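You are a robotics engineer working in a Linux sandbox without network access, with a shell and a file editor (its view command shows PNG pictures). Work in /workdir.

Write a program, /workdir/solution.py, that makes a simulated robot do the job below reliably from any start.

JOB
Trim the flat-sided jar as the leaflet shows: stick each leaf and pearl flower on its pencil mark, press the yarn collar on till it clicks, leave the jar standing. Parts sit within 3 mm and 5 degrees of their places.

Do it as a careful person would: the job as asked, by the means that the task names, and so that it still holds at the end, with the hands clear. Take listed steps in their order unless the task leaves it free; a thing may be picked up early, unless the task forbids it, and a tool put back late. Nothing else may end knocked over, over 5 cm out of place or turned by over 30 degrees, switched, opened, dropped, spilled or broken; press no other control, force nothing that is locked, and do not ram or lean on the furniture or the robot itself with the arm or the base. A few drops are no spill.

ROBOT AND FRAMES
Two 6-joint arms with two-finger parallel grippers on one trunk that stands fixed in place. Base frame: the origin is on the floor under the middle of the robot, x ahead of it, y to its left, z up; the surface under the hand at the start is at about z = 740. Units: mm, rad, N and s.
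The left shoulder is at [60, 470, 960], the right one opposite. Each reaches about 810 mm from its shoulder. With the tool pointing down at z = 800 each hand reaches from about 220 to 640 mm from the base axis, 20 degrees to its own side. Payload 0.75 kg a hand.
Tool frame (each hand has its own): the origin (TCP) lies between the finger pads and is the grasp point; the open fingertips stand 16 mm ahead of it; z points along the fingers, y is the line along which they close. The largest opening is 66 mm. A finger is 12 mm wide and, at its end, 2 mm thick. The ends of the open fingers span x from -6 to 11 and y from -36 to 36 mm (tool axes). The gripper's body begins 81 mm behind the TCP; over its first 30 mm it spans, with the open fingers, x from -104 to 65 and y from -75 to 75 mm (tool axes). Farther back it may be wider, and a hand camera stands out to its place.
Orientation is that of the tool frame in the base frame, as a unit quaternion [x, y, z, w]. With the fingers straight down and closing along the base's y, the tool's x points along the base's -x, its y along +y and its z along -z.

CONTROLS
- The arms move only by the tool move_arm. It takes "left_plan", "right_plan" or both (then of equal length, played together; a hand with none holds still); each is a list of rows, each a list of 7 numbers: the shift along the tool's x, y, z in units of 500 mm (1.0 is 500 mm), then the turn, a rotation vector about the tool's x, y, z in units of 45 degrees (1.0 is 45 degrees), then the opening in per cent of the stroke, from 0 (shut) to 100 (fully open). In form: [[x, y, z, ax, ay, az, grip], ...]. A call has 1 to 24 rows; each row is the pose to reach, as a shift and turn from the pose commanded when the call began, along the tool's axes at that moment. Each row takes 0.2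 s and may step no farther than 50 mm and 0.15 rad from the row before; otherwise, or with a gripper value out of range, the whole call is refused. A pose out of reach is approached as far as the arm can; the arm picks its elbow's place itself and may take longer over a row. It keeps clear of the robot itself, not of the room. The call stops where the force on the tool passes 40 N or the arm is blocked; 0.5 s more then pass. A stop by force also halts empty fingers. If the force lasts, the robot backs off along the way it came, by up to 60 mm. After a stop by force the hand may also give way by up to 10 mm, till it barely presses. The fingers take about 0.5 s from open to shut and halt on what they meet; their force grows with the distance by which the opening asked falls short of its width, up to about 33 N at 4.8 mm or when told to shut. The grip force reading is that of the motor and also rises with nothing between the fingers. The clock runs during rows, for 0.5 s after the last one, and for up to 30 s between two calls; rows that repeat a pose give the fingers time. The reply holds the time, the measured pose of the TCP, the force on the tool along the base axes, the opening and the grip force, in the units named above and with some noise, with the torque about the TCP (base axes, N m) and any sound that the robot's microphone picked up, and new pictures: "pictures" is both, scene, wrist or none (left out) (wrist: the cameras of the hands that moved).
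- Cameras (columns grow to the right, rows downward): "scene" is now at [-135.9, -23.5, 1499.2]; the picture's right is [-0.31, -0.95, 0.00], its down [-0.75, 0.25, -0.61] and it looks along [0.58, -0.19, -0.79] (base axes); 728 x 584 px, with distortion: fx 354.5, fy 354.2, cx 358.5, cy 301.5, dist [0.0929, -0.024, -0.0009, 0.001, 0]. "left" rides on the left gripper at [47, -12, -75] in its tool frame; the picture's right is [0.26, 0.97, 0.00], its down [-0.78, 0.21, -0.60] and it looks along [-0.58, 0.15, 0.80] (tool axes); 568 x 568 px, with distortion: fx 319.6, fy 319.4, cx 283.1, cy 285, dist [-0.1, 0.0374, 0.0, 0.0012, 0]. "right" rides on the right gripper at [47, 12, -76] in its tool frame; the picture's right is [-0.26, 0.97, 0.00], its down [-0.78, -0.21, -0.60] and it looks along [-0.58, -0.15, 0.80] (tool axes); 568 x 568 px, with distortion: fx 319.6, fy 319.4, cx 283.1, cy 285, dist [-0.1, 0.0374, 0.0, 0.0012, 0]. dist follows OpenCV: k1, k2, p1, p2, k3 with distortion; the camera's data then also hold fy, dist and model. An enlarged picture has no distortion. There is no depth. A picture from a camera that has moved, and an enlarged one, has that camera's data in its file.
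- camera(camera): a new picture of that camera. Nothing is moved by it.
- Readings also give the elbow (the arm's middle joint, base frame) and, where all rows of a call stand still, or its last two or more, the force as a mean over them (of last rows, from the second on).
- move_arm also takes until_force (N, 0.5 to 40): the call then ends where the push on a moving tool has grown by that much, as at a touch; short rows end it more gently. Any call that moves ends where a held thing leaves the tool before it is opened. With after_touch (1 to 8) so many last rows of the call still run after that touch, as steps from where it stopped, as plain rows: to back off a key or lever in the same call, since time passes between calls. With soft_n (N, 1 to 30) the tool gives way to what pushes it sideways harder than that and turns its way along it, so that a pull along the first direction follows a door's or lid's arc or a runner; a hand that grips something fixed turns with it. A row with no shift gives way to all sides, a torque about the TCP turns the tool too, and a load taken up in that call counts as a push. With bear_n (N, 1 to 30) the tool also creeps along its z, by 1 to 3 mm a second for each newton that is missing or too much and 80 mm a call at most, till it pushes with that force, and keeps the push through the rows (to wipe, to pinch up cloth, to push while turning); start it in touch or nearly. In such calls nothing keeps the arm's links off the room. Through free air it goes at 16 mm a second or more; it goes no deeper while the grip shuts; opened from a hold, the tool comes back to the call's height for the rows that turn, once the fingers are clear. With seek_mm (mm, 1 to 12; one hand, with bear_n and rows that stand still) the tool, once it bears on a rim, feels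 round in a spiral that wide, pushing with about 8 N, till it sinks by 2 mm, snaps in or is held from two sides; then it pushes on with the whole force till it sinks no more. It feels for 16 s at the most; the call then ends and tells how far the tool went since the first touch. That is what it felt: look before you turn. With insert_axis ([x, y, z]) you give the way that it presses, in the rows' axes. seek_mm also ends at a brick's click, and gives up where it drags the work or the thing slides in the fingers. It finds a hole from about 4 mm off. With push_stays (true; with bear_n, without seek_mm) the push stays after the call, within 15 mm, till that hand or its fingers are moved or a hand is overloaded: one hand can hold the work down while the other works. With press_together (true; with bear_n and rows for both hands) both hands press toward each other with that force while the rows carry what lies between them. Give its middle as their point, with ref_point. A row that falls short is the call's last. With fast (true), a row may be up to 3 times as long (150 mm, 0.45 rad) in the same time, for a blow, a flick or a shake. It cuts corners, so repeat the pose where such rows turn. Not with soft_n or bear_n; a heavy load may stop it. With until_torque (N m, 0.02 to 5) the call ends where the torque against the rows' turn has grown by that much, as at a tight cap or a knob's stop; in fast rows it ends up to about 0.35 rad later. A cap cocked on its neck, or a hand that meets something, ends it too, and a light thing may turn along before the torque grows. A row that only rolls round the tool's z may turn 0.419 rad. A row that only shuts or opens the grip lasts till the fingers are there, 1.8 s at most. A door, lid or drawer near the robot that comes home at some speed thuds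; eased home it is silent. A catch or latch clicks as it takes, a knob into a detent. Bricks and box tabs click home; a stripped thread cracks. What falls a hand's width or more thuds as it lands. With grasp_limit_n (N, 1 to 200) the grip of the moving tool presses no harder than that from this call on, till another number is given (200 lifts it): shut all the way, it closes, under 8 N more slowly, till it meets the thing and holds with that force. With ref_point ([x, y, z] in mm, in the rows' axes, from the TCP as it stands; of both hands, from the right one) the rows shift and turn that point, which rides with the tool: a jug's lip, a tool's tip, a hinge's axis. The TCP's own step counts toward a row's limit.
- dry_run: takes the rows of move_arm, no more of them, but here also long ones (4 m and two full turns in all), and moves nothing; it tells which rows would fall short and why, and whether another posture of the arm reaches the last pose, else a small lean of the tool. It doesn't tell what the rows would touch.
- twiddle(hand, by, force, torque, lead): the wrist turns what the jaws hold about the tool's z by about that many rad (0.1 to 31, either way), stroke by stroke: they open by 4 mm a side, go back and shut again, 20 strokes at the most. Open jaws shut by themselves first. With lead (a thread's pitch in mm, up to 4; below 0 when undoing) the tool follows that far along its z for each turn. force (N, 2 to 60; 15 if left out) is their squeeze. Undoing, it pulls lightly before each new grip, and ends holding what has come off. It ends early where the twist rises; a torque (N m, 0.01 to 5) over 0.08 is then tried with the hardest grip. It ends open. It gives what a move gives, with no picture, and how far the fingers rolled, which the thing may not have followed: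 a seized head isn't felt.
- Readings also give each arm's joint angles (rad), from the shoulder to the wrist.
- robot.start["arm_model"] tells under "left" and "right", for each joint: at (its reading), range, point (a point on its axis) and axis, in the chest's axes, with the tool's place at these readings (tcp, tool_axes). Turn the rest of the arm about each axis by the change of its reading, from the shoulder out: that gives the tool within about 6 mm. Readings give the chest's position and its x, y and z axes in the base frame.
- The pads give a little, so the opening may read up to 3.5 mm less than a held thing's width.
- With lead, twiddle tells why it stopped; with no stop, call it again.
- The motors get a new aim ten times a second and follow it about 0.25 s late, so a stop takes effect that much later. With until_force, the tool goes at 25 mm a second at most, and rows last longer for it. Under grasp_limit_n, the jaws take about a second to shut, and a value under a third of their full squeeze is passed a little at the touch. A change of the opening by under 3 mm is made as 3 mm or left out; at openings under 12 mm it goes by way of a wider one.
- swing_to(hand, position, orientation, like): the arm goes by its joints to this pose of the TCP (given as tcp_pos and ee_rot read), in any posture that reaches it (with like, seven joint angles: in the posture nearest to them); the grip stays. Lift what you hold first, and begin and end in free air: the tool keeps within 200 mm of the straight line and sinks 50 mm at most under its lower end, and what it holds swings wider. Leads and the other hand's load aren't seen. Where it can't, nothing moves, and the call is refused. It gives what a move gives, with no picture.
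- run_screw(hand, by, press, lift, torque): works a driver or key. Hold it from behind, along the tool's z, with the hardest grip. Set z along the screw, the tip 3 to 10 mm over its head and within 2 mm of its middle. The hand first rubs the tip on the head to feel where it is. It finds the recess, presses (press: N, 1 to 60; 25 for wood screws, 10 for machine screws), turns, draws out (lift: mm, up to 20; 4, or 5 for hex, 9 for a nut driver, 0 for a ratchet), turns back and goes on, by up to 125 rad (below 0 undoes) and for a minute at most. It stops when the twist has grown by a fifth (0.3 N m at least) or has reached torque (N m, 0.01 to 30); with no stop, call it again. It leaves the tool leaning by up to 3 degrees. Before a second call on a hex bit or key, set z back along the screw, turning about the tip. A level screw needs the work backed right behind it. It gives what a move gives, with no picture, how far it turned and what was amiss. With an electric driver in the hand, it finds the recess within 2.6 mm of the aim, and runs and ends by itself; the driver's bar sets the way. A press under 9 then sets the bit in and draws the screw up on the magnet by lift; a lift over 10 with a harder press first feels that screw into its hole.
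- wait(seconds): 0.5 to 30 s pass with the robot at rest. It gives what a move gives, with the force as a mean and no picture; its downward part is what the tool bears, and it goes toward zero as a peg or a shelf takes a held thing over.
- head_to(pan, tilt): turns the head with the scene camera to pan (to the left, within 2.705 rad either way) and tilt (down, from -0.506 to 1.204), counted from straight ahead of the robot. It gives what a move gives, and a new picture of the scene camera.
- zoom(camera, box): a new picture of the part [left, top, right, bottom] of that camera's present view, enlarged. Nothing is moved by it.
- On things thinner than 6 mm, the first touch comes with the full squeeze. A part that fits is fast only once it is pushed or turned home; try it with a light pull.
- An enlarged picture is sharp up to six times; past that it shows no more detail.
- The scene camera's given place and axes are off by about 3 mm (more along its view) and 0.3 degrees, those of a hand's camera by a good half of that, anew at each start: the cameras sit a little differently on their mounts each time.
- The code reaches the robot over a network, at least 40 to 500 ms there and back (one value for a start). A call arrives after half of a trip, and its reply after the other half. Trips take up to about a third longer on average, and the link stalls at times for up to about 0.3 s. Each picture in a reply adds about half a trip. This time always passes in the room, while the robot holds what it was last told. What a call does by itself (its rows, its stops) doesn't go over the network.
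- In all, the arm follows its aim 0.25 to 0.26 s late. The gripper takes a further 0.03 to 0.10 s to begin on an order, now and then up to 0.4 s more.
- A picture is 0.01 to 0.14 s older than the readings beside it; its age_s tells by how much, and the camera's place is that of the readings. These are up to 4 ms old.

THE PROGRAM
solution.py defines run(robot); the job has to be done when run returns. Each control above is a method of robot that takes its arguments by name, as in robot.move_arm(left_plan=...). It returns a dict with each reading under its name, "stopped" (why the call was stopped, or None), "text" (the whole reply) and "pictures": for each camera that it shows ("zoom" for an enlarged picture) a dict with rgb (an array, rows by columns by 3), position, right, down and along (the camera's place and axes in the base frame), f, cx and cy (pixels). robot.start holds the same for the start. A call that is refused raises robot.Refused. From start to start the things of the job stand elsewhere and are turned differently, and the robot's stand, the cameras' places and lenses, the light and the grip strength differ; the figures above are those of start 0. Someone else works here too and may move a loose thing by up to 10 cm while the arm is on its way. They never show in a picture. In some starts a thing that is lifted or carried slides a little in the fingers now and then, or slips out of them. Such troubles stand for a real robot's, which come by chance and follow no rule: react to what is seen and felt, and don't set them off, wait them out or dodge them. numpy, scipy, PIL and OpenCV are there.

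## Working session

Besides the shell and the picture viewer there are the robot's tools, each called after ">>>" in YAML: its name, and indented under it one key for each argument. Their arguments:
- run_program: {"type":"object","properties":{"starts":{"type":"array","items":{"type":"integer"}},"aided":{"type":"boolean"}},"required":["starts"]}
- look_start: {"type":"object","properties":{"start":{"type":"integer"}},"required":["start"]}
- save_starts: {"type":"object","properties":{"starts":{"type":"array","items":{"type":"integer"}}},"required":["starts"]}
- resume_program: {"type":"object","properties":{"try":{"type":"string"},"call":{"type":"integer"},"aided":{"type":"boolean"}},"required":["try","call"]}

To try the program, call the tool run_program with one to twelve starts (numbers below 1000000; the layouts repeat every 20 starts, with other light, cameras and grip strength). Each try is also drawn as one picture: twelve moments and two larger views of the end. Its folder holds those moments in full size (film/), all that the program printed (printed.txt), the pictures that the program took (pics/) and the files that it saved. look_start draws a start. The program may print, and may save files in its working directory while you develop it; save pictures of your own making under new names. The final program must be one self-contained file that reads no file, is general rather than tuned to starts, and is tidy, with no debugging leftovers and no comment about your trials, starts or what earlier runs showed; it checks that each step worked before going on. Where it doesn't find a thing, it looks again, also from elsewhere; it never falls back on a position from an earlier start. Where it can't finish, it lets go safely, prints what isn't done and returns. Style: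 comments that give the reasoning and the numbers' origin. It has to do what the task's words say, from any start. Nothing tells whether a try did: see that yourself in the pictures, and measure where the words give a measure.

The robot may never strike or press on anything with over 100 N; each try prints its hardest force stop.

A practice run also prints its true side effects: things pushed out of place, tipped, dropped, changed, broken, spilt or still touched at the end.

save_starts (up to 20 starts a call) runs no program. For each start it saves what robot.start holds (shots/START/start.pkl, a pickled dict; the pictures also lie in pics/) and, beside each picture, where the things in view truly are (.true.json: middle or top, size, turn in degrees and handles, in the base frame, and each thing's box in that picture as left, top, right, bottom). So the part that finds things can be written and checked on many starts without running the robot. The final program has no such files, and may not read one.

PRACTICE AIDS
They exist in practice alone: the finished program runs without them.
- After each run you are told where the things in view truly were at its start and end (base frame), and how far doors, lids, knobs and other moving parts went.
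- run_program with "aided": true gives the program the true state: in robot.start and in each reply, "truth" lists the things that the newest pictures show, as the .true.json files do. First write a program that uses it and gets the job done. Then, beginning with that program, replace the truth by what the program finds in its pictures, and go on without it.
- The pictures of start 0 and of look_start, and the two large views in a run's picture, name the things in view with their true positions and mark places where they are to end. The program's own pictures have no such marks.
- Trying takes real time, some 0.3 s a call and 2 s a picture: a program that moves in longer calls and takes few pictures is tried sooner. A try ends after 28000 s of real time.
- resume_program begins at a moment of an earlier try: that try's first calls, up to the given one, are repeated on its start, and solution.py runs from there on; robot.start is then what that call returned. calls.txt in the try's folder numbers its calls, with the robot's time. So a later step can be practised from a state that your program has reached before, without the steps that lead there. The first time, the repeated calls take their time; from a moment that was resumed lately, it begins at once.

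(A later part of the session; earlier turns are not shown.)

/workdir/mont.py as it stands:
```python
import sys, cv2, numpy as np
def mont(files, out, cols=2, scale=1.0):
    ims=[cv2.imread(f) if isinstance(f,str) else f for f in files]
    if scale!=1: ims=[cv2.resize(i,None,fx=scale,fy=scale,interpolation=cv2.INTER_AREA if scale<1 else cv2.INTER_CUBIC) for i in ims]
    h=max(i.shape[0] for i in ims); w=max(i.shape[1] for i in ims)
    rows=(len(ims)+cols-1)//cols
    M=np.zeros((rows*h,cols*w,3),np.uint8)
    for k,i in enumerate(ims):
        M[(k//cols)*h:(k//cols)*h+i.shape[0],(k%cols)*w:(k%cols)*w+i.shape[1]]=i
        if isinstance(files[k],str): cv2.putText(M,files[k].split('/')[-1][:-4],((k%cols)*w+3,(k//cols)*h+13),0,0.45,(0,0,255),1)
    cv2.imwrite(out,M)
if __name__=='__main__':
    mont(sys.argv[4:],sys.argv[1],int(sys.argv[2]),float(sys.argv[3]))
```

```bash
cd /workdir; ls; cat xlib.py; cat xvis.py
```

```text
an1.py
an2.py
an3.py
an4.py
cam0.py
e1.py
e2.py
e3.py
e4.py
e5.py
e6.py
kin0.py
mont.py
pics
runs
shots
solution.py
start0
starts.txt
xlib.py
xvis.py
import numpy as np, pickle
from scipy.spatial.transform import Rotation as Rot
np.set_printoptions(precision=2,suppress=True,linewidth=200)
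DOWN=np.diag([-1.,1,-1])
def Rz(a): return Rot.from_euler('z',a,degrees=True).as_matrix()
def Ry(a): return Rot.from_euler('y',a,degrees=True).as_matrix()
def Rx(a): return Rot.from_euler('x',a,degrees=True).as_matrix()
def rv(R): return Rot.from_matrix(R).as_rotvec()
def ex(w): return Rot.from_rotvec(w).as_matrix()
IDX=[0,1,3,4,5,6]
LOG=[]
class Arm:
    def __init__(s,robot,h,start=None):
        s.robot=robot; s.h=h
        m=(start or robot.start)['arm_model'][h]
        s.at=np.array(m['at'])[IDX]; s.ax=np.array(m['axis'])[IDX]; s.ax/=np.linalg.norm(s.ax,axis=1)[:,None]
        s.pt=np.array(m['point'])[IDX]+[0,0,960]; s.tcp=np.array(m['tcp'])+[0,0,960]; s.R0=Rot.from_matrix(np.array(m['tool_axes']).T).as_matrix()
        s.rng=np.array(m['range'])[IDX]
        s.edge=np.array([[-4.5,-24,-11,-3,-6,-3.5],[4.5,-6,3,3,2,3.5]])*1e-3
        s.read(robot.start); s.c=s.q.copy(); s.grip=s.r[h+'_grip_width']/.655
        s.grip=min(100,s.grip)
    def fk(s,q):
        R=np.eye(3); t=np.zeros(3); A=[];P=[]
        for a,p,d in zip(s.ax,s.pt,q-s.at):
            A.append(R@a); P.append(R@p+t)
            Q=ex(a*d); t=R@(p-Q@p)+t; R=R@Q
        p=R@s.tcp+t; A=np.array(A); P=np.array(P)
        return p,R@s.R0,np.vstack([np.cross(A,p-P).T,A.T])
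    def ik(s,p,R,q):
        q=q.copy(); W=np.r_[1,1,1,300,300,300]
        for i in range(100):
            p0,R0,J=s.fk(q); e=np.r_[p-p0,rv(R@R0.T)]*W; J=J*W[:,None]
            if abs(e).max()<1e-3: return q
            d=np.linalg.solve(J.T@J+np.eye(6)*1,J.T@e); q+=d*min(1,0.3/max(abs(d).max(),1e-9))
        raise ValueError(f'no ik {p}')
    def read(s,r):
        s.r=r; h=s.h
        s.p=np.array(r[h+'_tcp_pos']); R=Rot.from_quat(r[h+'_ee_rot']).as_matrix()
        q=np.array(r[h+'_joint angles'])[IDX]
        p0,R0,J=s.fk(q); W=np.r_[10,10,10,1500,1500,1500]
        s.q=q+np.linalg.lstsq(np.vstack([J*W[:,None],np.eye(6)*1000]),np.r_[np.r_[s.p-p0,rv(R@R0.T)]*W,np.zeros(6)],rcond=None)[0]
        s.R=s.fk(s.q)[1]
        if hasattr(s,'c'): LOG.append(dict(h=h,c=s.c.copy(),q=s.q.copy(),**{k:v for k,v in r.items() if k!='pictures'}))
    def swing(s,p,R,like=None):
        q=s.ik(np.array(p,float),R,s.q if like is None else np.array(like,float))
        r=s.robot.swing_to(hand=s.h,position=[float(x) for x in p],orientation=[float(x) for x in Rot.from_matrix(R).as_quat()],like=[float(x) for x in np.insert(q,2,0)])
        s.c=q; s.read(r)
    def send(s,cs,**k):
        while len(cs):
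            part,cs=cs[:24],cs[24:]
            p0,R0,_=s.fk(s.c); rows=[]
            for c in part:
                p,R,_=s.fk(c); rows.append([float(x) for x in (*(R0.T@(p-p0)/500),*(rv(R0.T@R)/(np.pi/4)),s.grip)])
            r=s.robot.move_arm(**{s.h+'_plan':rows},**(k if not len(cs) else {}))
            s.c=part[-1].copy(); s.read(r)
            if r['stopped']: print('STOP',r['stopped']); break
        return r
    def path(s,poses,learn=False,**k):
        qs=[s.q]
        for p,R in poses: qs.append(s.ik(p,R,qs[-1]))
        off=s.c-s.q; cs=[]; q0=s.q
        for a,b in zip(qs[:-1],qs[1:]):
            d=b-a
            if len(qs)<5: d=qs[-1]-q0
            off=np.where(d>4e-4,s.edge[1],np.where(d<-4e-4,s.edge[0],off))
            cs.append(b+off)
        r=s.send(cs,**k)
        if learn:
            got=s.c-s.q
            for i in range(6):
                if abs(d[i])>4e-4:
                    j=int(d[i]>0); sg=2*j-1
                    if (s.q[i]-q0[i])*sg>1.2e-3 or (got[i]-s.edge[j,i])*sg>0: s.edge[j,i]=got[i]
        return r
    def line(s,p,R=None,step=25,turn=0.1,learn=False,**k):
        p=np.array(p,float); R=s.R if R is None else R; w=rv(R@s.R.T)
        n=int(max(1,np.ceil(np.linalg.norm(p-s.p)/step),np.ceil(np.linalg.norm(w)/turn)))
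        return s.path([(s.p+(p-s.p)*f,ex(w*f)@s.R) for f in np.arange(1,n+1)/n],learn,**k)
    def settle(s,p,R,tol=0.5,n=4):
        for i in range(n):
            if np.linalg.norm(s.p-p)<tol and np.linalg.norm(rv(R@s.R.T))<0.008: break
            s.line(p,R,step=4,turn=0.03,learn=True)
    def jaws(s,w,n=2,**k):
        s.grip=float(np.clip(w/.655,0,100)); return s.send([s.c]*n,**k)
    def show(s,t=''):
        r=s.r;h=s.h
        print(t,r['clock'],s.p,Rot.from_matrix(s.R@DOWN.T).as_rotvec(degrees=True),'F',r[h+'_ft_force'],'g',r[h+'_grip_width'],r[h+'_grip_force'],'c-q',np.round((s.c-s.q)*1000,1),r['stopped'] or '')
def save(): pickle.dump(LOG,open('log.pkl','wb'))
import builtins
_f=open('dbg.txt','w')
def print(*a,**k): builtins.print(*a,**k,file=_f,flush=True)
def project(c,P):
    Q=(np.atleast_2d(P)-c['position'])@np.array([c['right'],c['down'],c['along']]).T
    import cv2
    return cv2.projectPoints(Q.astype(float),np.zeros(3),np.zeros(3),np.array([[c['f'],0,c['cx']],[0,c.get('fy',c['f']),c['cy']],[0,0,1.]]),np.array(c.get('dist',np.zeros(5)),float))[0][:,0]
def szoom(robot,c,P,w=50):
    m=project(c,np.array(P,float))[0]
    return robot.zoom(camera='scene',box=[int(m[0]-w),int(m[1]-w*.8),int(m[0]+w),int(m[1]+w*.8)])
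def truth(r,name): return [t for t in r['truth'] if name in t['name']]
import cv2
from scipy.optimize import least_squares
from scipy.ndimage import map_coordinates, gaussian_filter1d
def T_(R,p):
    T=np.eye(4); T[:3,:3]=R; T[:3,3]=p; return T
def inv(T): return T_(T[:3,:3].T,-T[:3,:3].T@T[:3,3])
def app(T,P): return np.asarray(P,float)@T[:3,:3].T+T[:3,3]
class Pic:
    def __init__(s,d):
        s.rgb=np.asarray(d['rgb']); s.f=np.array([d['f'],d.get('fy',d['f'])]); s.c=np.array([d['cx'],d['cy']]); s.dist=np.array(d.get('dist',np.zeros(5)),float)
        s.T=T_(Rot.from_matrix(np.array([d['right'],d['down'],d['along']]).T).as_matrix(),d['position'])
    def px(s,Q):
        x,y=np.moveaxis(Q[...,:2]/np.maximum(Q[...,2:],1),-1,0); k1,k2,p1,p2,k3=s.dist; r=np.minimum(x*x+y*y,4)
        g=1+r*(k1+r*(k2+r*k3))
        return np.stack([x*g+2*p1*x*y+p2*(r+2*x*x),y*g+p1*(r+2*y*y)+2*p2*x*y],-1)*s.f+s.c
    def rays(s,uv):
        n=cv2.undistortPoints(((np.asarray(uv,float)-s.c)/s.f).reshape(-1,1,2),np.eye(3),s.dist)[:,0]
        return np.c_[n,np.ones(len(n))]
def sample(img,uv):
    uv=uv.astype(np.float32); return cv2.remap(img,uv[...,0],uv[...,1],cv2.INTER_LINEAR,borderMode=cv2.BORDER_REPLICATE)
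def lens(a,b,n=12,lim=0.9):
    r=(a*a+b*b)/(2*b); t=np.linspace(-lim,lim,n)*np.arcsin(a/r)
    P=np.c_[r*np.cos(t)-(r-b),r*np.sin(t)]; N=np.c_[np.cos(t),np.sin(t)]
    return np.vstack([P,-P]),np.vstack([N,-N])
def ring(r,n=20):
    t=np.arange(n)*2*np.pi/n; N=np.c_[np.cos(t),np.sin(t)]; return r*N,N
# jar frame: x=u (right), y=v (up), z=out of the face, origin on the face at the foot
MARKS=[(-19.5,79,22),(0,82,0),(19.5,79,-22),(-16.5,43,0),(16.5,43,0),(-16.5,18,0),(16.5,18,0)]
def outlines(which,n=12):
    Ps,Ns,K=[],[],[]
    for k in which:
        u,v,a=MARKS[k]; P,N=lens(12.6,4.73,n) if k<3 else ring(5.7,2*n)
        R=Rz(a)[:2,:2]; Ps.append(P@R.T+[u,v]); Ns.append(N@R.T); K+=[k]*len(P)
    z=lambda A:np.c_[np.vstack(A),np.zeros(len(K))]
    return z(Ps),z(Ns),np.array(K)
def fit_marks(pic,C,which=range(7),reach=25,turn=12):
    """C: jar -> camera guess"""
    img=np.log(pic.rgb[...,1:].astype(np.float32).sum(2)+12)
    s=0.4; U,V=np.meshgrid(np.arange(-32-reach,32+reach,s),np.arange(8-reach,100+reach,s))
    G=cv2.GaussianBlur(sample(cv2.GaussianBlur(img,(0,0),max(.3,pic.f[0]/C[2,3]*s*.4)),pic.px(app(C,np.dstack([U,V,0*U])))),(0,0),.6)
    D=np.minimum(cv2.morphologyEx(G,cv2.MORPH_BLACKHAT,np.ones((5,5),np.uint8)),.25)
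    D=cv2.GaussianBlur(D,(0,0),2)-cv2.GaussianBlur(D,(0,0),6)
    P,N,K=outlines(which,30); best=(-1,)
    mid=np.array([0,54,0])
    for a in np.arange(-turn,turn+.1,3):
      for sc in (.94,1,1.06):
        Q=(P-mid)@Rz(a).T*sc+mid; t=np.zeros((int(100/s),int(72/s)),np.float32)
        np.add.at(t,(np.round((Q[:,1]-4)/s).astype(int),np.round((Q[:,0]+36)/s).astype(int)),1/len(P))
        M=cv2.matchTemplate(D,t,cv2.TM_CCORR); _,m,_,(i,j)=cv2.minMaxLoc(M)
        if m>best[0]: best=(m,Q+[U[j,i]+36,V[j,i]-4,0])
    def moved(x): return C@T_(ex(x[3:]),x[:3]+mid-ex(x[3:])@mid)
    def onface(Cx,rays):
        I=inv(Cx); d=rays@I[:3,:3].T; return I[:3,3]-d*(I[2,3]/d[:,2:])
    prior=np.r_[30,30,30,.1,.1,.2]
    rays=app(C,best[1])
    x=least_squares(lambda x:np.r_[(onface(moved(x),rays)-P)[::10,:2].ravel(),x/prior],np.zeros(6),x_scale=prior).x
    P,N,K=outlines(which)
    for w in (2.5,1.5,.8,.8):
        t=np.arange(-w-.8,w+.81,.1); Q=app(moved(x),P[:,None]+t[:,None]*N[:,None]); uv=pic.px(Q)
        I=gaussian_filter1d(sample(img,uv),1.5,axis=1); r=np.minimum(I[:,:-16],I[:,16:])-I[:,8:-8]; r2=(I[:,:-16]+I[:,16:])/2-I[:,8:-8]
        j=np.clip((r+r2).argmax(1),1,r.shape[1]-2); i=np.arange(len(P))
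        ok=(r[i,j]>.06)&((uv>2)&(uv<np.array(img.shape[::-1])-3)).all((1,2))
        a,b,c=r2[i,j-1],r2[i,j],r2[i,j+1]; off=t[j+8]+.1*np.clip((a-c)/(2*(a-2*b+c)-1e-9),-1,1)
        rays=app(moved(x),P+off[:,None]*N)[ok]
        res=lambda x:((onface(moved(x),rays)-P[ok])*N[ok]).sum(1)
        x=least_squares(lambda x:np.r_[res(x)/(.12*w),x/prior*.5],x,x_scale=prior,loss='soft_l1').x
    e=res(x); good=abs(e)<.3
    return moved(x),dict(score=best[0],n=good.sum(),rms=np.sqrt(np.mean(e[good]**2)),rays=rays[good],P=P[ok][good],N=N[ok][good],K=K[ok][good])
def standing(x,y,yaw):
    R=Rz(yaw)@Rx(90); return T_(R,np.array([x,y,740])+25*R[:,2])
```

```bash
cd /workdir; cat starts.txt | head -80; ls runs; cat shots/0/pics/000_scene.true.json | head -120
```

```text
--- 0 [338.5, 99.2, 1001.8] [288.2, -205.1, 1113.3] [-0.318, 0.911] [0.0, -0.1, 959.9] [-135.9  -23.5 1499.2]
    flat-sided jar [455.0, -100.0, 804.0] [76.0, 50.0, 129.0] -90.0 0 [740.0, 869.0]
    glitter leaf [326.0, 132.0, 772.0] [28.0, 11.0, 4.0] -92.0 0 [770.0, 774.0]
    glitter leaf [391.0, 130.0, 772.0] [28.0, 11.0, 4.0] -92.0 0 [770.0, 774.0]
    glitter leaf [456.0, 128.0, 772.0] [28.0, 11.0, 4.0] -92.0 0 [770.0, 774.0]
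    large pearl flower [409.0, -325.0, 773.0] [16.0, 15.0, 6.0] -80.0 0 [770.0, 776.0]
    large pearl flower [423.0, -399.0, 773.0] [16.0, 15.0, 6.0] -63.0 0 [770.0, 776.0]
    large pearl flower [483.0, -312.0, 773.0] [16.0, 15.0, 6.0] -46.0 0 [770.0, 776.0]
    large pearl flower [497.0, -386.0, 773.0] [16.0, 15.0, 6.0] -29.0 0 [770.0, 776.0]
    yarn collar [468.0, 189.0, 766.0] [51.0, 51.0, 16.0] -77.0 0 [758.0, 773.0]
    leaf board [392.0, 165.0, 755.0] [200.0, 240.0, 30.0] -92.0 0 [740.0, 770.0]
    jar leaflet [710.0, 5.0, 873.0] [420.0, 193.0, 265.0] -78.0 0 [740.0, 1005.0]
    flower board [462.0, -362.0, 755.0] [200.0, 240.0, 30.0] -80.0 0 [740.0, 770.0]
--- 1 [287.1, 29.6, 1064.4] [359.6, -212.8, 1060.8] [-0.017, 1.045] [0.0, -0.0, 960.0] [-1.4020e+02 -1.3000e+00  1.4897e+03]
    flat-sided jar [455.0, -100.0, 804.0] [76.0, 50.0, 129.0] -90.0 0 [740.0, 869.0]
    glitter leaf [330.0, 141.0, 772.0] [28.0, 11.0, 4.0] -86.0 0 [770.0, 774.0]
    glitter leaf [395.0, 146.0, 772.0] [28.0, 11.0, 4.0] -86.0 0 [770.0, 774.0]
    glitter leaf [460.0, 150.0, 772.0] [28.0, 11.0, 4.0] -86.0 0 [770.0, 774.0]
    large pearl flower [344.0, -278.0, 773.0] [16.0, 15.0, 6.0] -87.0 0 [770.0, 776.0]
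    large pearl flower [348.0, -353.0, 773.0] [16.0, 15.0, 6.0] -70.0 0 [770.0, 776.0]
    large pearl flower [419.0, -273.0, 773.0] [16.0, 15.0, 6.0] -53.0 0 [770.0, 776.0]
    large pearl flower [423.0, -348.0, 773.0] [16.0, 15.0, 6.0] -36.0 0 [770.0, 776.0]
    yarn collar [271.0, 103.0, 762.0] [51.0, 51.0, 16.0] -8.0 41 [737.0, 787.0]
    flower board [391.0, -320.0, 755.0] [200.0, 240.0, 30.0] -87.0 0 [740.0, 770.0]
    leaf board [393.0, 181.0, 755.0] [200.0, 240.0, 30.0] -86.0 0 [740.0, 770.0]
    jar leaflet [702.0, -119.0, 873.0] [420.0, 193.0, 265.0] -86.0 0 [740.0, 1005.0]
--- 2 [321.7, 146.2, 1059.4] [326.0, -135.1, 1002.6] [-0.093, 1.018] [0.1, 0.0, 960.0] [-138.8   -6.4 1491.6]
    flat-sided jar [505.0, -50.0, 804.0] [76.0, 50.0, 129.0] -90.0 0 [740.0, 869.0]
    glitter leaf [401.0, 195.0, 772.0] [28.0, 11.0, 4.0] -79.0 0 [770.0, 774.0]
    glitter leaf [465.0, 208.0, 772.0] [28.0, 11.0, 4.0] -79.0 0 [770.0, 774.0]
    glitter leaf [529.0, 220.0, 772.0] [28.0, 11.0, 4.0] -79.0 0 [770.0, 774.0]
    large pearl flower [426.0, -208.0, 773.0] [16.0, 15.0, 6.0] -101.0 0 [770.0, 776.0]
    large pearl flower [413.0, -282.0, 773.0] [16.0, 15.0, 6.0] -84.0 0 [770.0, 776.0]
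    large pearl flower [500.0, -222.0, 773.0] [16.0, 15.0, 6.0] -67.0 0 [770.0, 776.0]
    large pearl flower [486.0, -295.0, 773.0] [16.0, 15.0, 6.0] -50.0 0 [770.0, 776.0]
    yarn collar [343.0, 281.0, 766.0] [51.0, 51.0, 16.0] -163.0 0 [758.0, 773.0]
    flower board [462.0, -260.0, 755.0] [200.0, 240.0, 30.0] -101.0 0 [740.0, 770.0]
    leaf board [458.0, 242.0, 755.0] [200.0, 240.0, 30.0] -79.0 0 [740.0, 770.0]
--- 3 [336.4, 104.2, 1033.3] [260.4, -125.0, 1072.3] [-0.047, 0.972] [-0.1, 0.1, 960.2] [-135.8   -3.3 1494.7]
    flat-sided jar [505.0, -50.0, 804.0] [76.0, 50.0, 129.0] -90.0 0 [740.0, 869.0]
    glitter leaf [387.0, 212.0, 772.0] [28.0, 11.0, 4.0] -89.0 0 [770.0, 774.0]
    glitter leaf [452.0, 214.0, 772.0] [28.0, 11.0, 4.0] -89.0 0 [770.0, 774.0]
    glitter leaf [517.0, 215.0, 772.0] [28.0, 11.0, 4.0] -89.0 0 [770.0, 774.0]
    large pearl flower [430.0, -302.0, 773.0] [16.0, 15.0, 6.0] -74.0 0 [770.0, 776.0]
    large pearl flower [502.0, -282.0, 773.0] [16.0, 15.0, 6.0] -40.0 0 [770.0, 776.0]
    large pearl flower [522.0, -354.0, 773.0] [16.0, 15.0, 6.0] -23.0 0 [770.0, 776.0]
    yarn collar [515.0, 284.0, 766.0] [51.0, 51.0, 16.0] 114.0 0 [758.0, 773.0]
    leaf board [451.0, 249.0, 755.0] [200.0, 240.0, 30.0] -89.0 0 [740.0, 770.0]
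    flower board [485.0, -333.0, 755.0] [200.0, 240.0, 30.0] -74.0 0 [740.0, 770.0]
--- 4 [326.2, 134.8, 1002.6] [316.4, -157.7, 1084.7] [0.024, 0.918] [-0.2, 0.1, 960.1] [-132.5    1.9 1498.7]
    flat-sided jar [505.0, -50.0, 804.0] [76.0, 50.0, 129.0] -90.0 0 [740.0, 869.0]
    glitter leaf [396.0, 196.0, 772.0] [28.0, 11.0, 4.0] -98.0 0 [770.0, 774.0]
    glitter leaf [461.0, 188.0, 772.0] [28.0, 11.0, 4.0] -98.0 0 [770.0, 774.0]
    glitter leaf [525.0, 179.0, 772.0] [28.0, 11.0, 4.0] -98.0 0 [770.0, 774.0]
    large pearl flower [461.0, -256.0, 773.0] [16.0, 15.0, 6.0] -88.0 0 [770.0, 776.0]
    large pearl flower [536.0, -254.0, 773.0] [16.0, 15.0, 6.0] -54.0 0 [770.0, 776.0]
    large pearl flower [539.0, -328.0, 773.0] [16.0, 15.0, 6.0] -37.0 0 [770.0, 776.0]
    yarn collar [555.0, 254.0, 766.0] [51.0, 51.0, 16.0] 118.0 0 [758.0, 773.0]
    leaf board [466.0, 222.0, 755.0] [200.0, 240.0, 30.0] -98.0 0 [740.0, 770.0]
    flower board [508.0, -299.0, 755.0] [200.0, 240.0, 30.0] -88.0 0 [740.0, 770.0]
--- 5 [346.9, 62.1, 1000.9] [330.4, -256.4, 1110.1] [-0.248, 0.988] [0.1, -0.2, 960.0] [-138.8  -17.4 1493.6]
    flat-sided jar [505.0, -150.0, 804.0] [76.0, 50.0, 129.0] -90.0 0 [740.0, 869.0]
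    glitter leaf [391.0, 131.0, 772.0] [28.0, 11.0, 4.0] -106.0 0 [770.0, 774.0]
    glitter leaf [453.0, 113.0, 772.0] [28.0, 11.0, 4.0] -106.0 0 [770.0, 774.0]
    glitter leaf [516.0, 95.0, 772.0] [28.0, 11.0, 4.0] -106.0 0 [770.0, 774.0]
    large pearl flower [440.0, -368.0, 773.0] [16.0, 15.0, 6.0] -91.0 0 [770.0, 776.0]
    large pearl flower [438.0, -443.0, 773.0] [16.0, 15.0, 6.0] -74.0 0 [770.0, 776.0]
    large pearl flower [515.0, -370.0, 773.0] [16.0, 15.0, 6.0] -57.0 0 [770.0, 776.0]
    large pearl flower [513.0, -445.0, 773.0] [16.0, 15.0, 6.0] -40.0 0 [770.0, 776.0]
    yarn collar [534.0, 222.0, 766.0] [51.0, 51.0, 16.0] -15.0 0 [758.0, 773.0]
    leaf board [463.0, 147.0, 755.0] [200.0, 240.0, 30.0] -106.0 0 [740.0, 770.0]
    flower board [484.0, -414.0, 755.0] [200.0, 240.0, 30.0] -91.0 0 [740.0, 770.0]
--- 6 [324.0, 263.9, 1120.7] [274.5, -89.2, 1068.6] [0.227, 0.719] [-0.1, -0.1, 960.0] [-125.    18.9 1514.6]
    flat-sided jar [455.0, 50.0, 804.0] [76.0, 50.0, 129.0] -90.0 0 [740.0, 869.0]
    glitter leaf [342.0, 307.0, 772.0] [28.0, 11.0, 4.0] -77.0 0 [770.0, 774.0]
    glitter leaf [405.0, 322.0, 772.0] [28.0, 11.0, 4.0] -77.0 0 [770.0, 774.0]
    glitter leaf [468.0, 336.0, 772.0] [28.0, 11.0, 4.0] -77.0 0 [770.0, 774.0]
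    large pearl flower [389.0, -188.0, 773.0] [16.0, 15.0, 6.0] -88.0 0 [770.0, 776.0]
    large pearl flower [391.0, -263.0, 773.0] [16.0, 15.0, 6.0] -71.0 0 [770.0, 776.0]
    large pearl flower [464.0, -185.0, 773.0] [16.0, 15.0, 6.0] -54.0 0 [770.0, 776.0]
002_start0
003_start0
004_start3
005_start3
006_start0
006_start12
006_start16
006_start3
007_start3
008_start6
009_start6
{"time_s": 0.0, "things": [{"name": "flat-sided jar", "centre": [455.0, -100.0, 804.0], "size": [76.0, 50.0, 129.0], "yaw": -90.0, "tilt": 0, "foot_top_z": [740.0, 869.0], "box": [297, 263, 333, 311]}, {"name": "glitter leaf", "centre": [326.0, 132.0, 772.0], "size": [28.0, 11.0, 4.0], "yaw": -92.0, "tilt": 0, "foot_top_z": [770.0, 774.0], "box": [224, 358, 236, 364]}, {"name": "glitter leaf", "centre": [391.0, 130.0, 772.0], "size": [28.0, 11.0, 4.0], "yaw": -92.0, "tilt": 0, "foot_top_z": [770.0, 774.0], "box": [221, 335, 235, 340]}, {"name": "glitter leaf", "centre": [456.0, 128.0, 772.0], "size": [28.0, 11.0, 4.0], "yaw": -92.0, "tilt": 0, "foot_top_z": [770.0, 774.0], "box": [221, 313, 232, 318]}, {"name": "large pearl flower", "centre": [409.0, -325.0, 773.0], "size": [16.0, 15.0, 6.0], "yaw": -80.0, "tilt": 0, "foot_top_z": [770.0, 776.0], "box": [401, 284, 406, 289]}, {"name": "large pearl flower", "centre": [423.0, -399.0, 773.0], "size": [16.0, 15.0, 6.0], "yaw": -63.0, "tilt": 0, "foot_top_z": [770.0, 776.0], "box": [424, 274, 430, 279]}, {"name": "large pearl flower", "centre": [483.0, -312.0, 773.0], "size": [16.0, 15.0, 6.0], "yaw": -46.0, "tilt": 0, "foot_top_z": [770.0, 776.0], "box": [386, 266, 392, 271]}, {"name": "large pearl flower", "centre": [497.0, -386.0, 773.0], "size": [16.0, 15.0, 6.0], "yaw": -29.0, "tilt": 0, "foot_top_z": [770.0, 776.0], "box": [409, 257, 414, 262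]}, {"name": "yarn collar", "centre": [468.0, 189.0, 766.0], "size": [51.0, 51.0, 16.0], "yaw": -77.0, "tilt": 0, "foot_top_z": [758.0, 773.0], "box": [189, 310, 213, 330]}, {"name": "leaf board", "centre": [392.0, 165.0, 755.0], "size": [200.0, 240.0, 30.0], "yaw": -92.0, "tilt": 0, "foot_top_z": [740.0, 770.0], "box": [166, 298, 265, 406]}, {"name": "jar leaflet", "centre": [710.0, 5.0, 873.0], "size": [420.0, 193.0, 265.0], "yaw": -78.0, "tilt": 0, "foot_top_z": [740.0, 1005.0], "box": [158, 131, 340, 295]}, {"name": "flower board", "centre": [462.0, -362.0, 755.0], "size": [200.0, 240.0, 30.0], "yaw": -80.0, "tilt": 0, "foot_top_z": [740.0, 770.0], "box": [357, 237, 463, 321]}]}
```

View /workdir/start0/pics/000_scene.png

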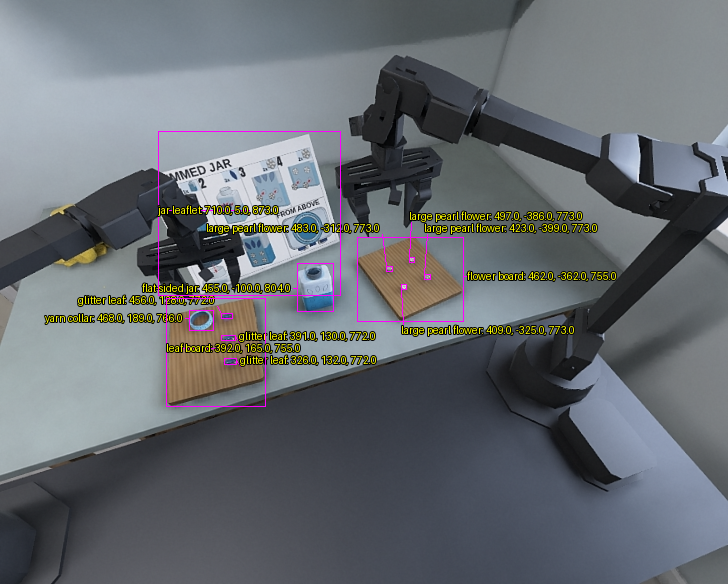

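```bash
cd /workdir; ls runs/002_start0 runs/002_start0/pics runs/003_start0/pics runs/006_start0/pics runs/008_start6/pics; cat e1.py; cat e5.py; cat e6.py
```

```text
runs/002_start0:
calls.txt
film
film.png
pics
printed.txt
solution.py

runs/002_start0/pics:
000_left.json
000_left.png
000_right.json
000_right.png
000_scene.json
000_scene.png
003_scene.json
003_scene.png
004_zoom.json
004_zoom.png
005_zoom.json
005_zoom.png
006_zoom.json
006_zoom.png
007_zoom.json
007_zoom.png
008_zoom.json
008_zoom.png
009_zoom.json
009_zoom.png
010_zoom.json
010_zoom.png
011_zoom.json
011_zoom.png

runs/003_start0/pics:
000_left.json
000_left.png
000_right.json
000_right.png
000_scene.json
000_scene.png
003_left.json
003_left.png
007_left.json
007_left.png
064_left.json
064_left.png
065_left.json
065_left.png
066_left.json
066_left.png
068_left.json
068_left.png
069_left.json
069_left.png
070_zoom.json
070_zoom.png
071_scene.json
071_scene.png
072_zoom.json
072_zoom.png

runs/006_start0/pics:
000_left.json
000_left.png
000_right.json
000_right.png
000_scene.json
000_scene.png
003_scene.json
003_scene.png

runs/008_start6/pics:
000_left.json
000_left.png
000_right.json
000_right.png
000_scene.json
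000_scene.png
003_scene.json
003_scene.png
005_left.json
005_left.png
008_left.json
008_left.png
010_left.json
010_left.png
012_left.json
012_left.png
015_left.json
015_left.png
017_left.json
017_left.png
019_left.json
019_left.png
022_left.json
022_left.png
024_left.json
024_left.png
026_left.json
026_left.png
029_left.json
029_left.png
031_left.json
031_left.png
036_right.json
036_right.png
038_right.json
038_right.png
041_right.json
041_right.png
043_right.json
043_right.png
045_right.json
045_right.png
048_right.json
048_right.png
050_right.json
050_right.png
052_right.json
052_right.png
054_right.json
054_right.png
057_right.json
057_right.png
059_right.json
059_right.png
061_right.json
061_right.png
def run(robot):
    x=X(robot); h='left'
    x.swing('right',[300,-500,1000],DOWN)
    x.swing(h,[391,130,900],DOWN); x.show(h)
    robot.camera(camera=h)
    x.goto(h,[391,130,830],DOWN,n=2); x.show(h)
    robot.camera(camera=h)
    for ax in range(3):
        for sg,n in((1,6),(-1,8),(1,2)):
            for i in range(n):
                d=np.zeros(3); d[ax]=sg
                x.rel(h,d); x.show(h,f'{ax} {sg}')
    x.r=robot.wait(seconds=2); x.show(h,'wait')
    for g in (60,40,25,20,0):
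        r=x.rel(h,[0,0,0],grip=g,pictures='wrist'); x.show(h,f'grip {g}')
    print(r['text'])
    robot.zoom(camera=h,box=[184,184,384,384])
    robot.camera(camera='scene')
    robot.zoom(camera='scene',box=[140,220,290,370])
    x.save()
def run(robot):
    arms={h:Arm(robot,h) for h in('left','right')}; park={'left':[300,400,1000],'right':[300,-500,1000]}
    for h in arms: arms[h].swing(park[h],DOWN)
    r=robot.camera(camera='scene'); t=truth(r,'sided')[0]; J=standing(*t['centre'][:2],t['yaw']); mid=app(J,[0,55,0])
    rng=np.random.default_rng(1); out=[]
    for h,a in arms.items():
        cam=inv(T_(Rot.from_quat(robot.start[h+'_ee_rot']).as_matrix(),robot.start[h+'_tcp_pos']))@Pic(robot.start['pictures'][h]).T
        n=0
        for k in range(500):
            R=Rz(rng.uniform(-50,50))@Ry(-rng.uniform(-10,60))@Rx(rng.uniform(-25,25))@DOWN
            d=(R@cam[:3,:3])@np.array([rng.uniform(-.2,.2),rng.uniform(-.55,-.25),1]); d/=np.linalg.norm(d)
            p=mid-d*rng.uniform(190,260)-R@cam[:3,3]
            if d[0]<.45 or p[2]<850 or p[0]>mid[0]-60: continue
            try: q=a.ik(p,R,np.array([.9,.4,1.3,0,1.3,.9])*[1,1,1,1,1,1])
            except ValueError: continue
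            if (q<a.rng[:,0]+.1).any() or (q>a.rng[:,1]-.1).any() or q[2]<.35 or q[4]<.3: continue
            a.swing(p,R,q)
            pic=Pic(robot.camera(camera=h)['pictures'][h]); C,i=fit_marks(pic,inv(pic.T)@J)
            out.append(dict(h=h,q=a.q,c=a.c,T=pic.T,C=C,J=J,cam=cam,i=i,p=a.p,R=a.R))
            E=inv(pic.T)@J@inv(C); tool=inv(cam); E=cam@E@inv(cam)
            print(h,a.q,i['n'],round(i['rms'],3),'err in tool',E[:3,3],np.degrees(rv(E[:3,:3])))
            n+=1
            if n==12: break
        a.line(a.p+[0,0,60]); a.swing(park[h],DOWN,[.1,-.3,2.1,0,1.3,.1])
    pickle.dump(out,open('pnp.pkl','wb'))
def run(robot):
    out=[]
    for h,sg in(('left',1),('right',-1)):
        a=Arm(robot,h); a.swing([400,sg*560,880],DOWN)
        for w in(66,50,35,20,12):
            a.jaws(w,4); d=robot.zoom(camera=h,box=[142,80,426,364])['pictures']['zoom']
            out.append((h,a.r[h+'_grip_width'],d,inv(T_(Rot.from_quat(a.r[h+'_ee_rot']).as_matrix(),a.p))@Pic(d).T))
    pickle.dump(out,open('tips.pkl','wb'))
```

```bash
cd /workdir; python3 mont.py pics/m.png 3 0.75 runs/002_start0/pics/00[4-9]_zoom.png runs/002_start0/pics/01[01]_zoom.png runs/003_start0/pics/069_left.png
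```

```text
(no output)
```

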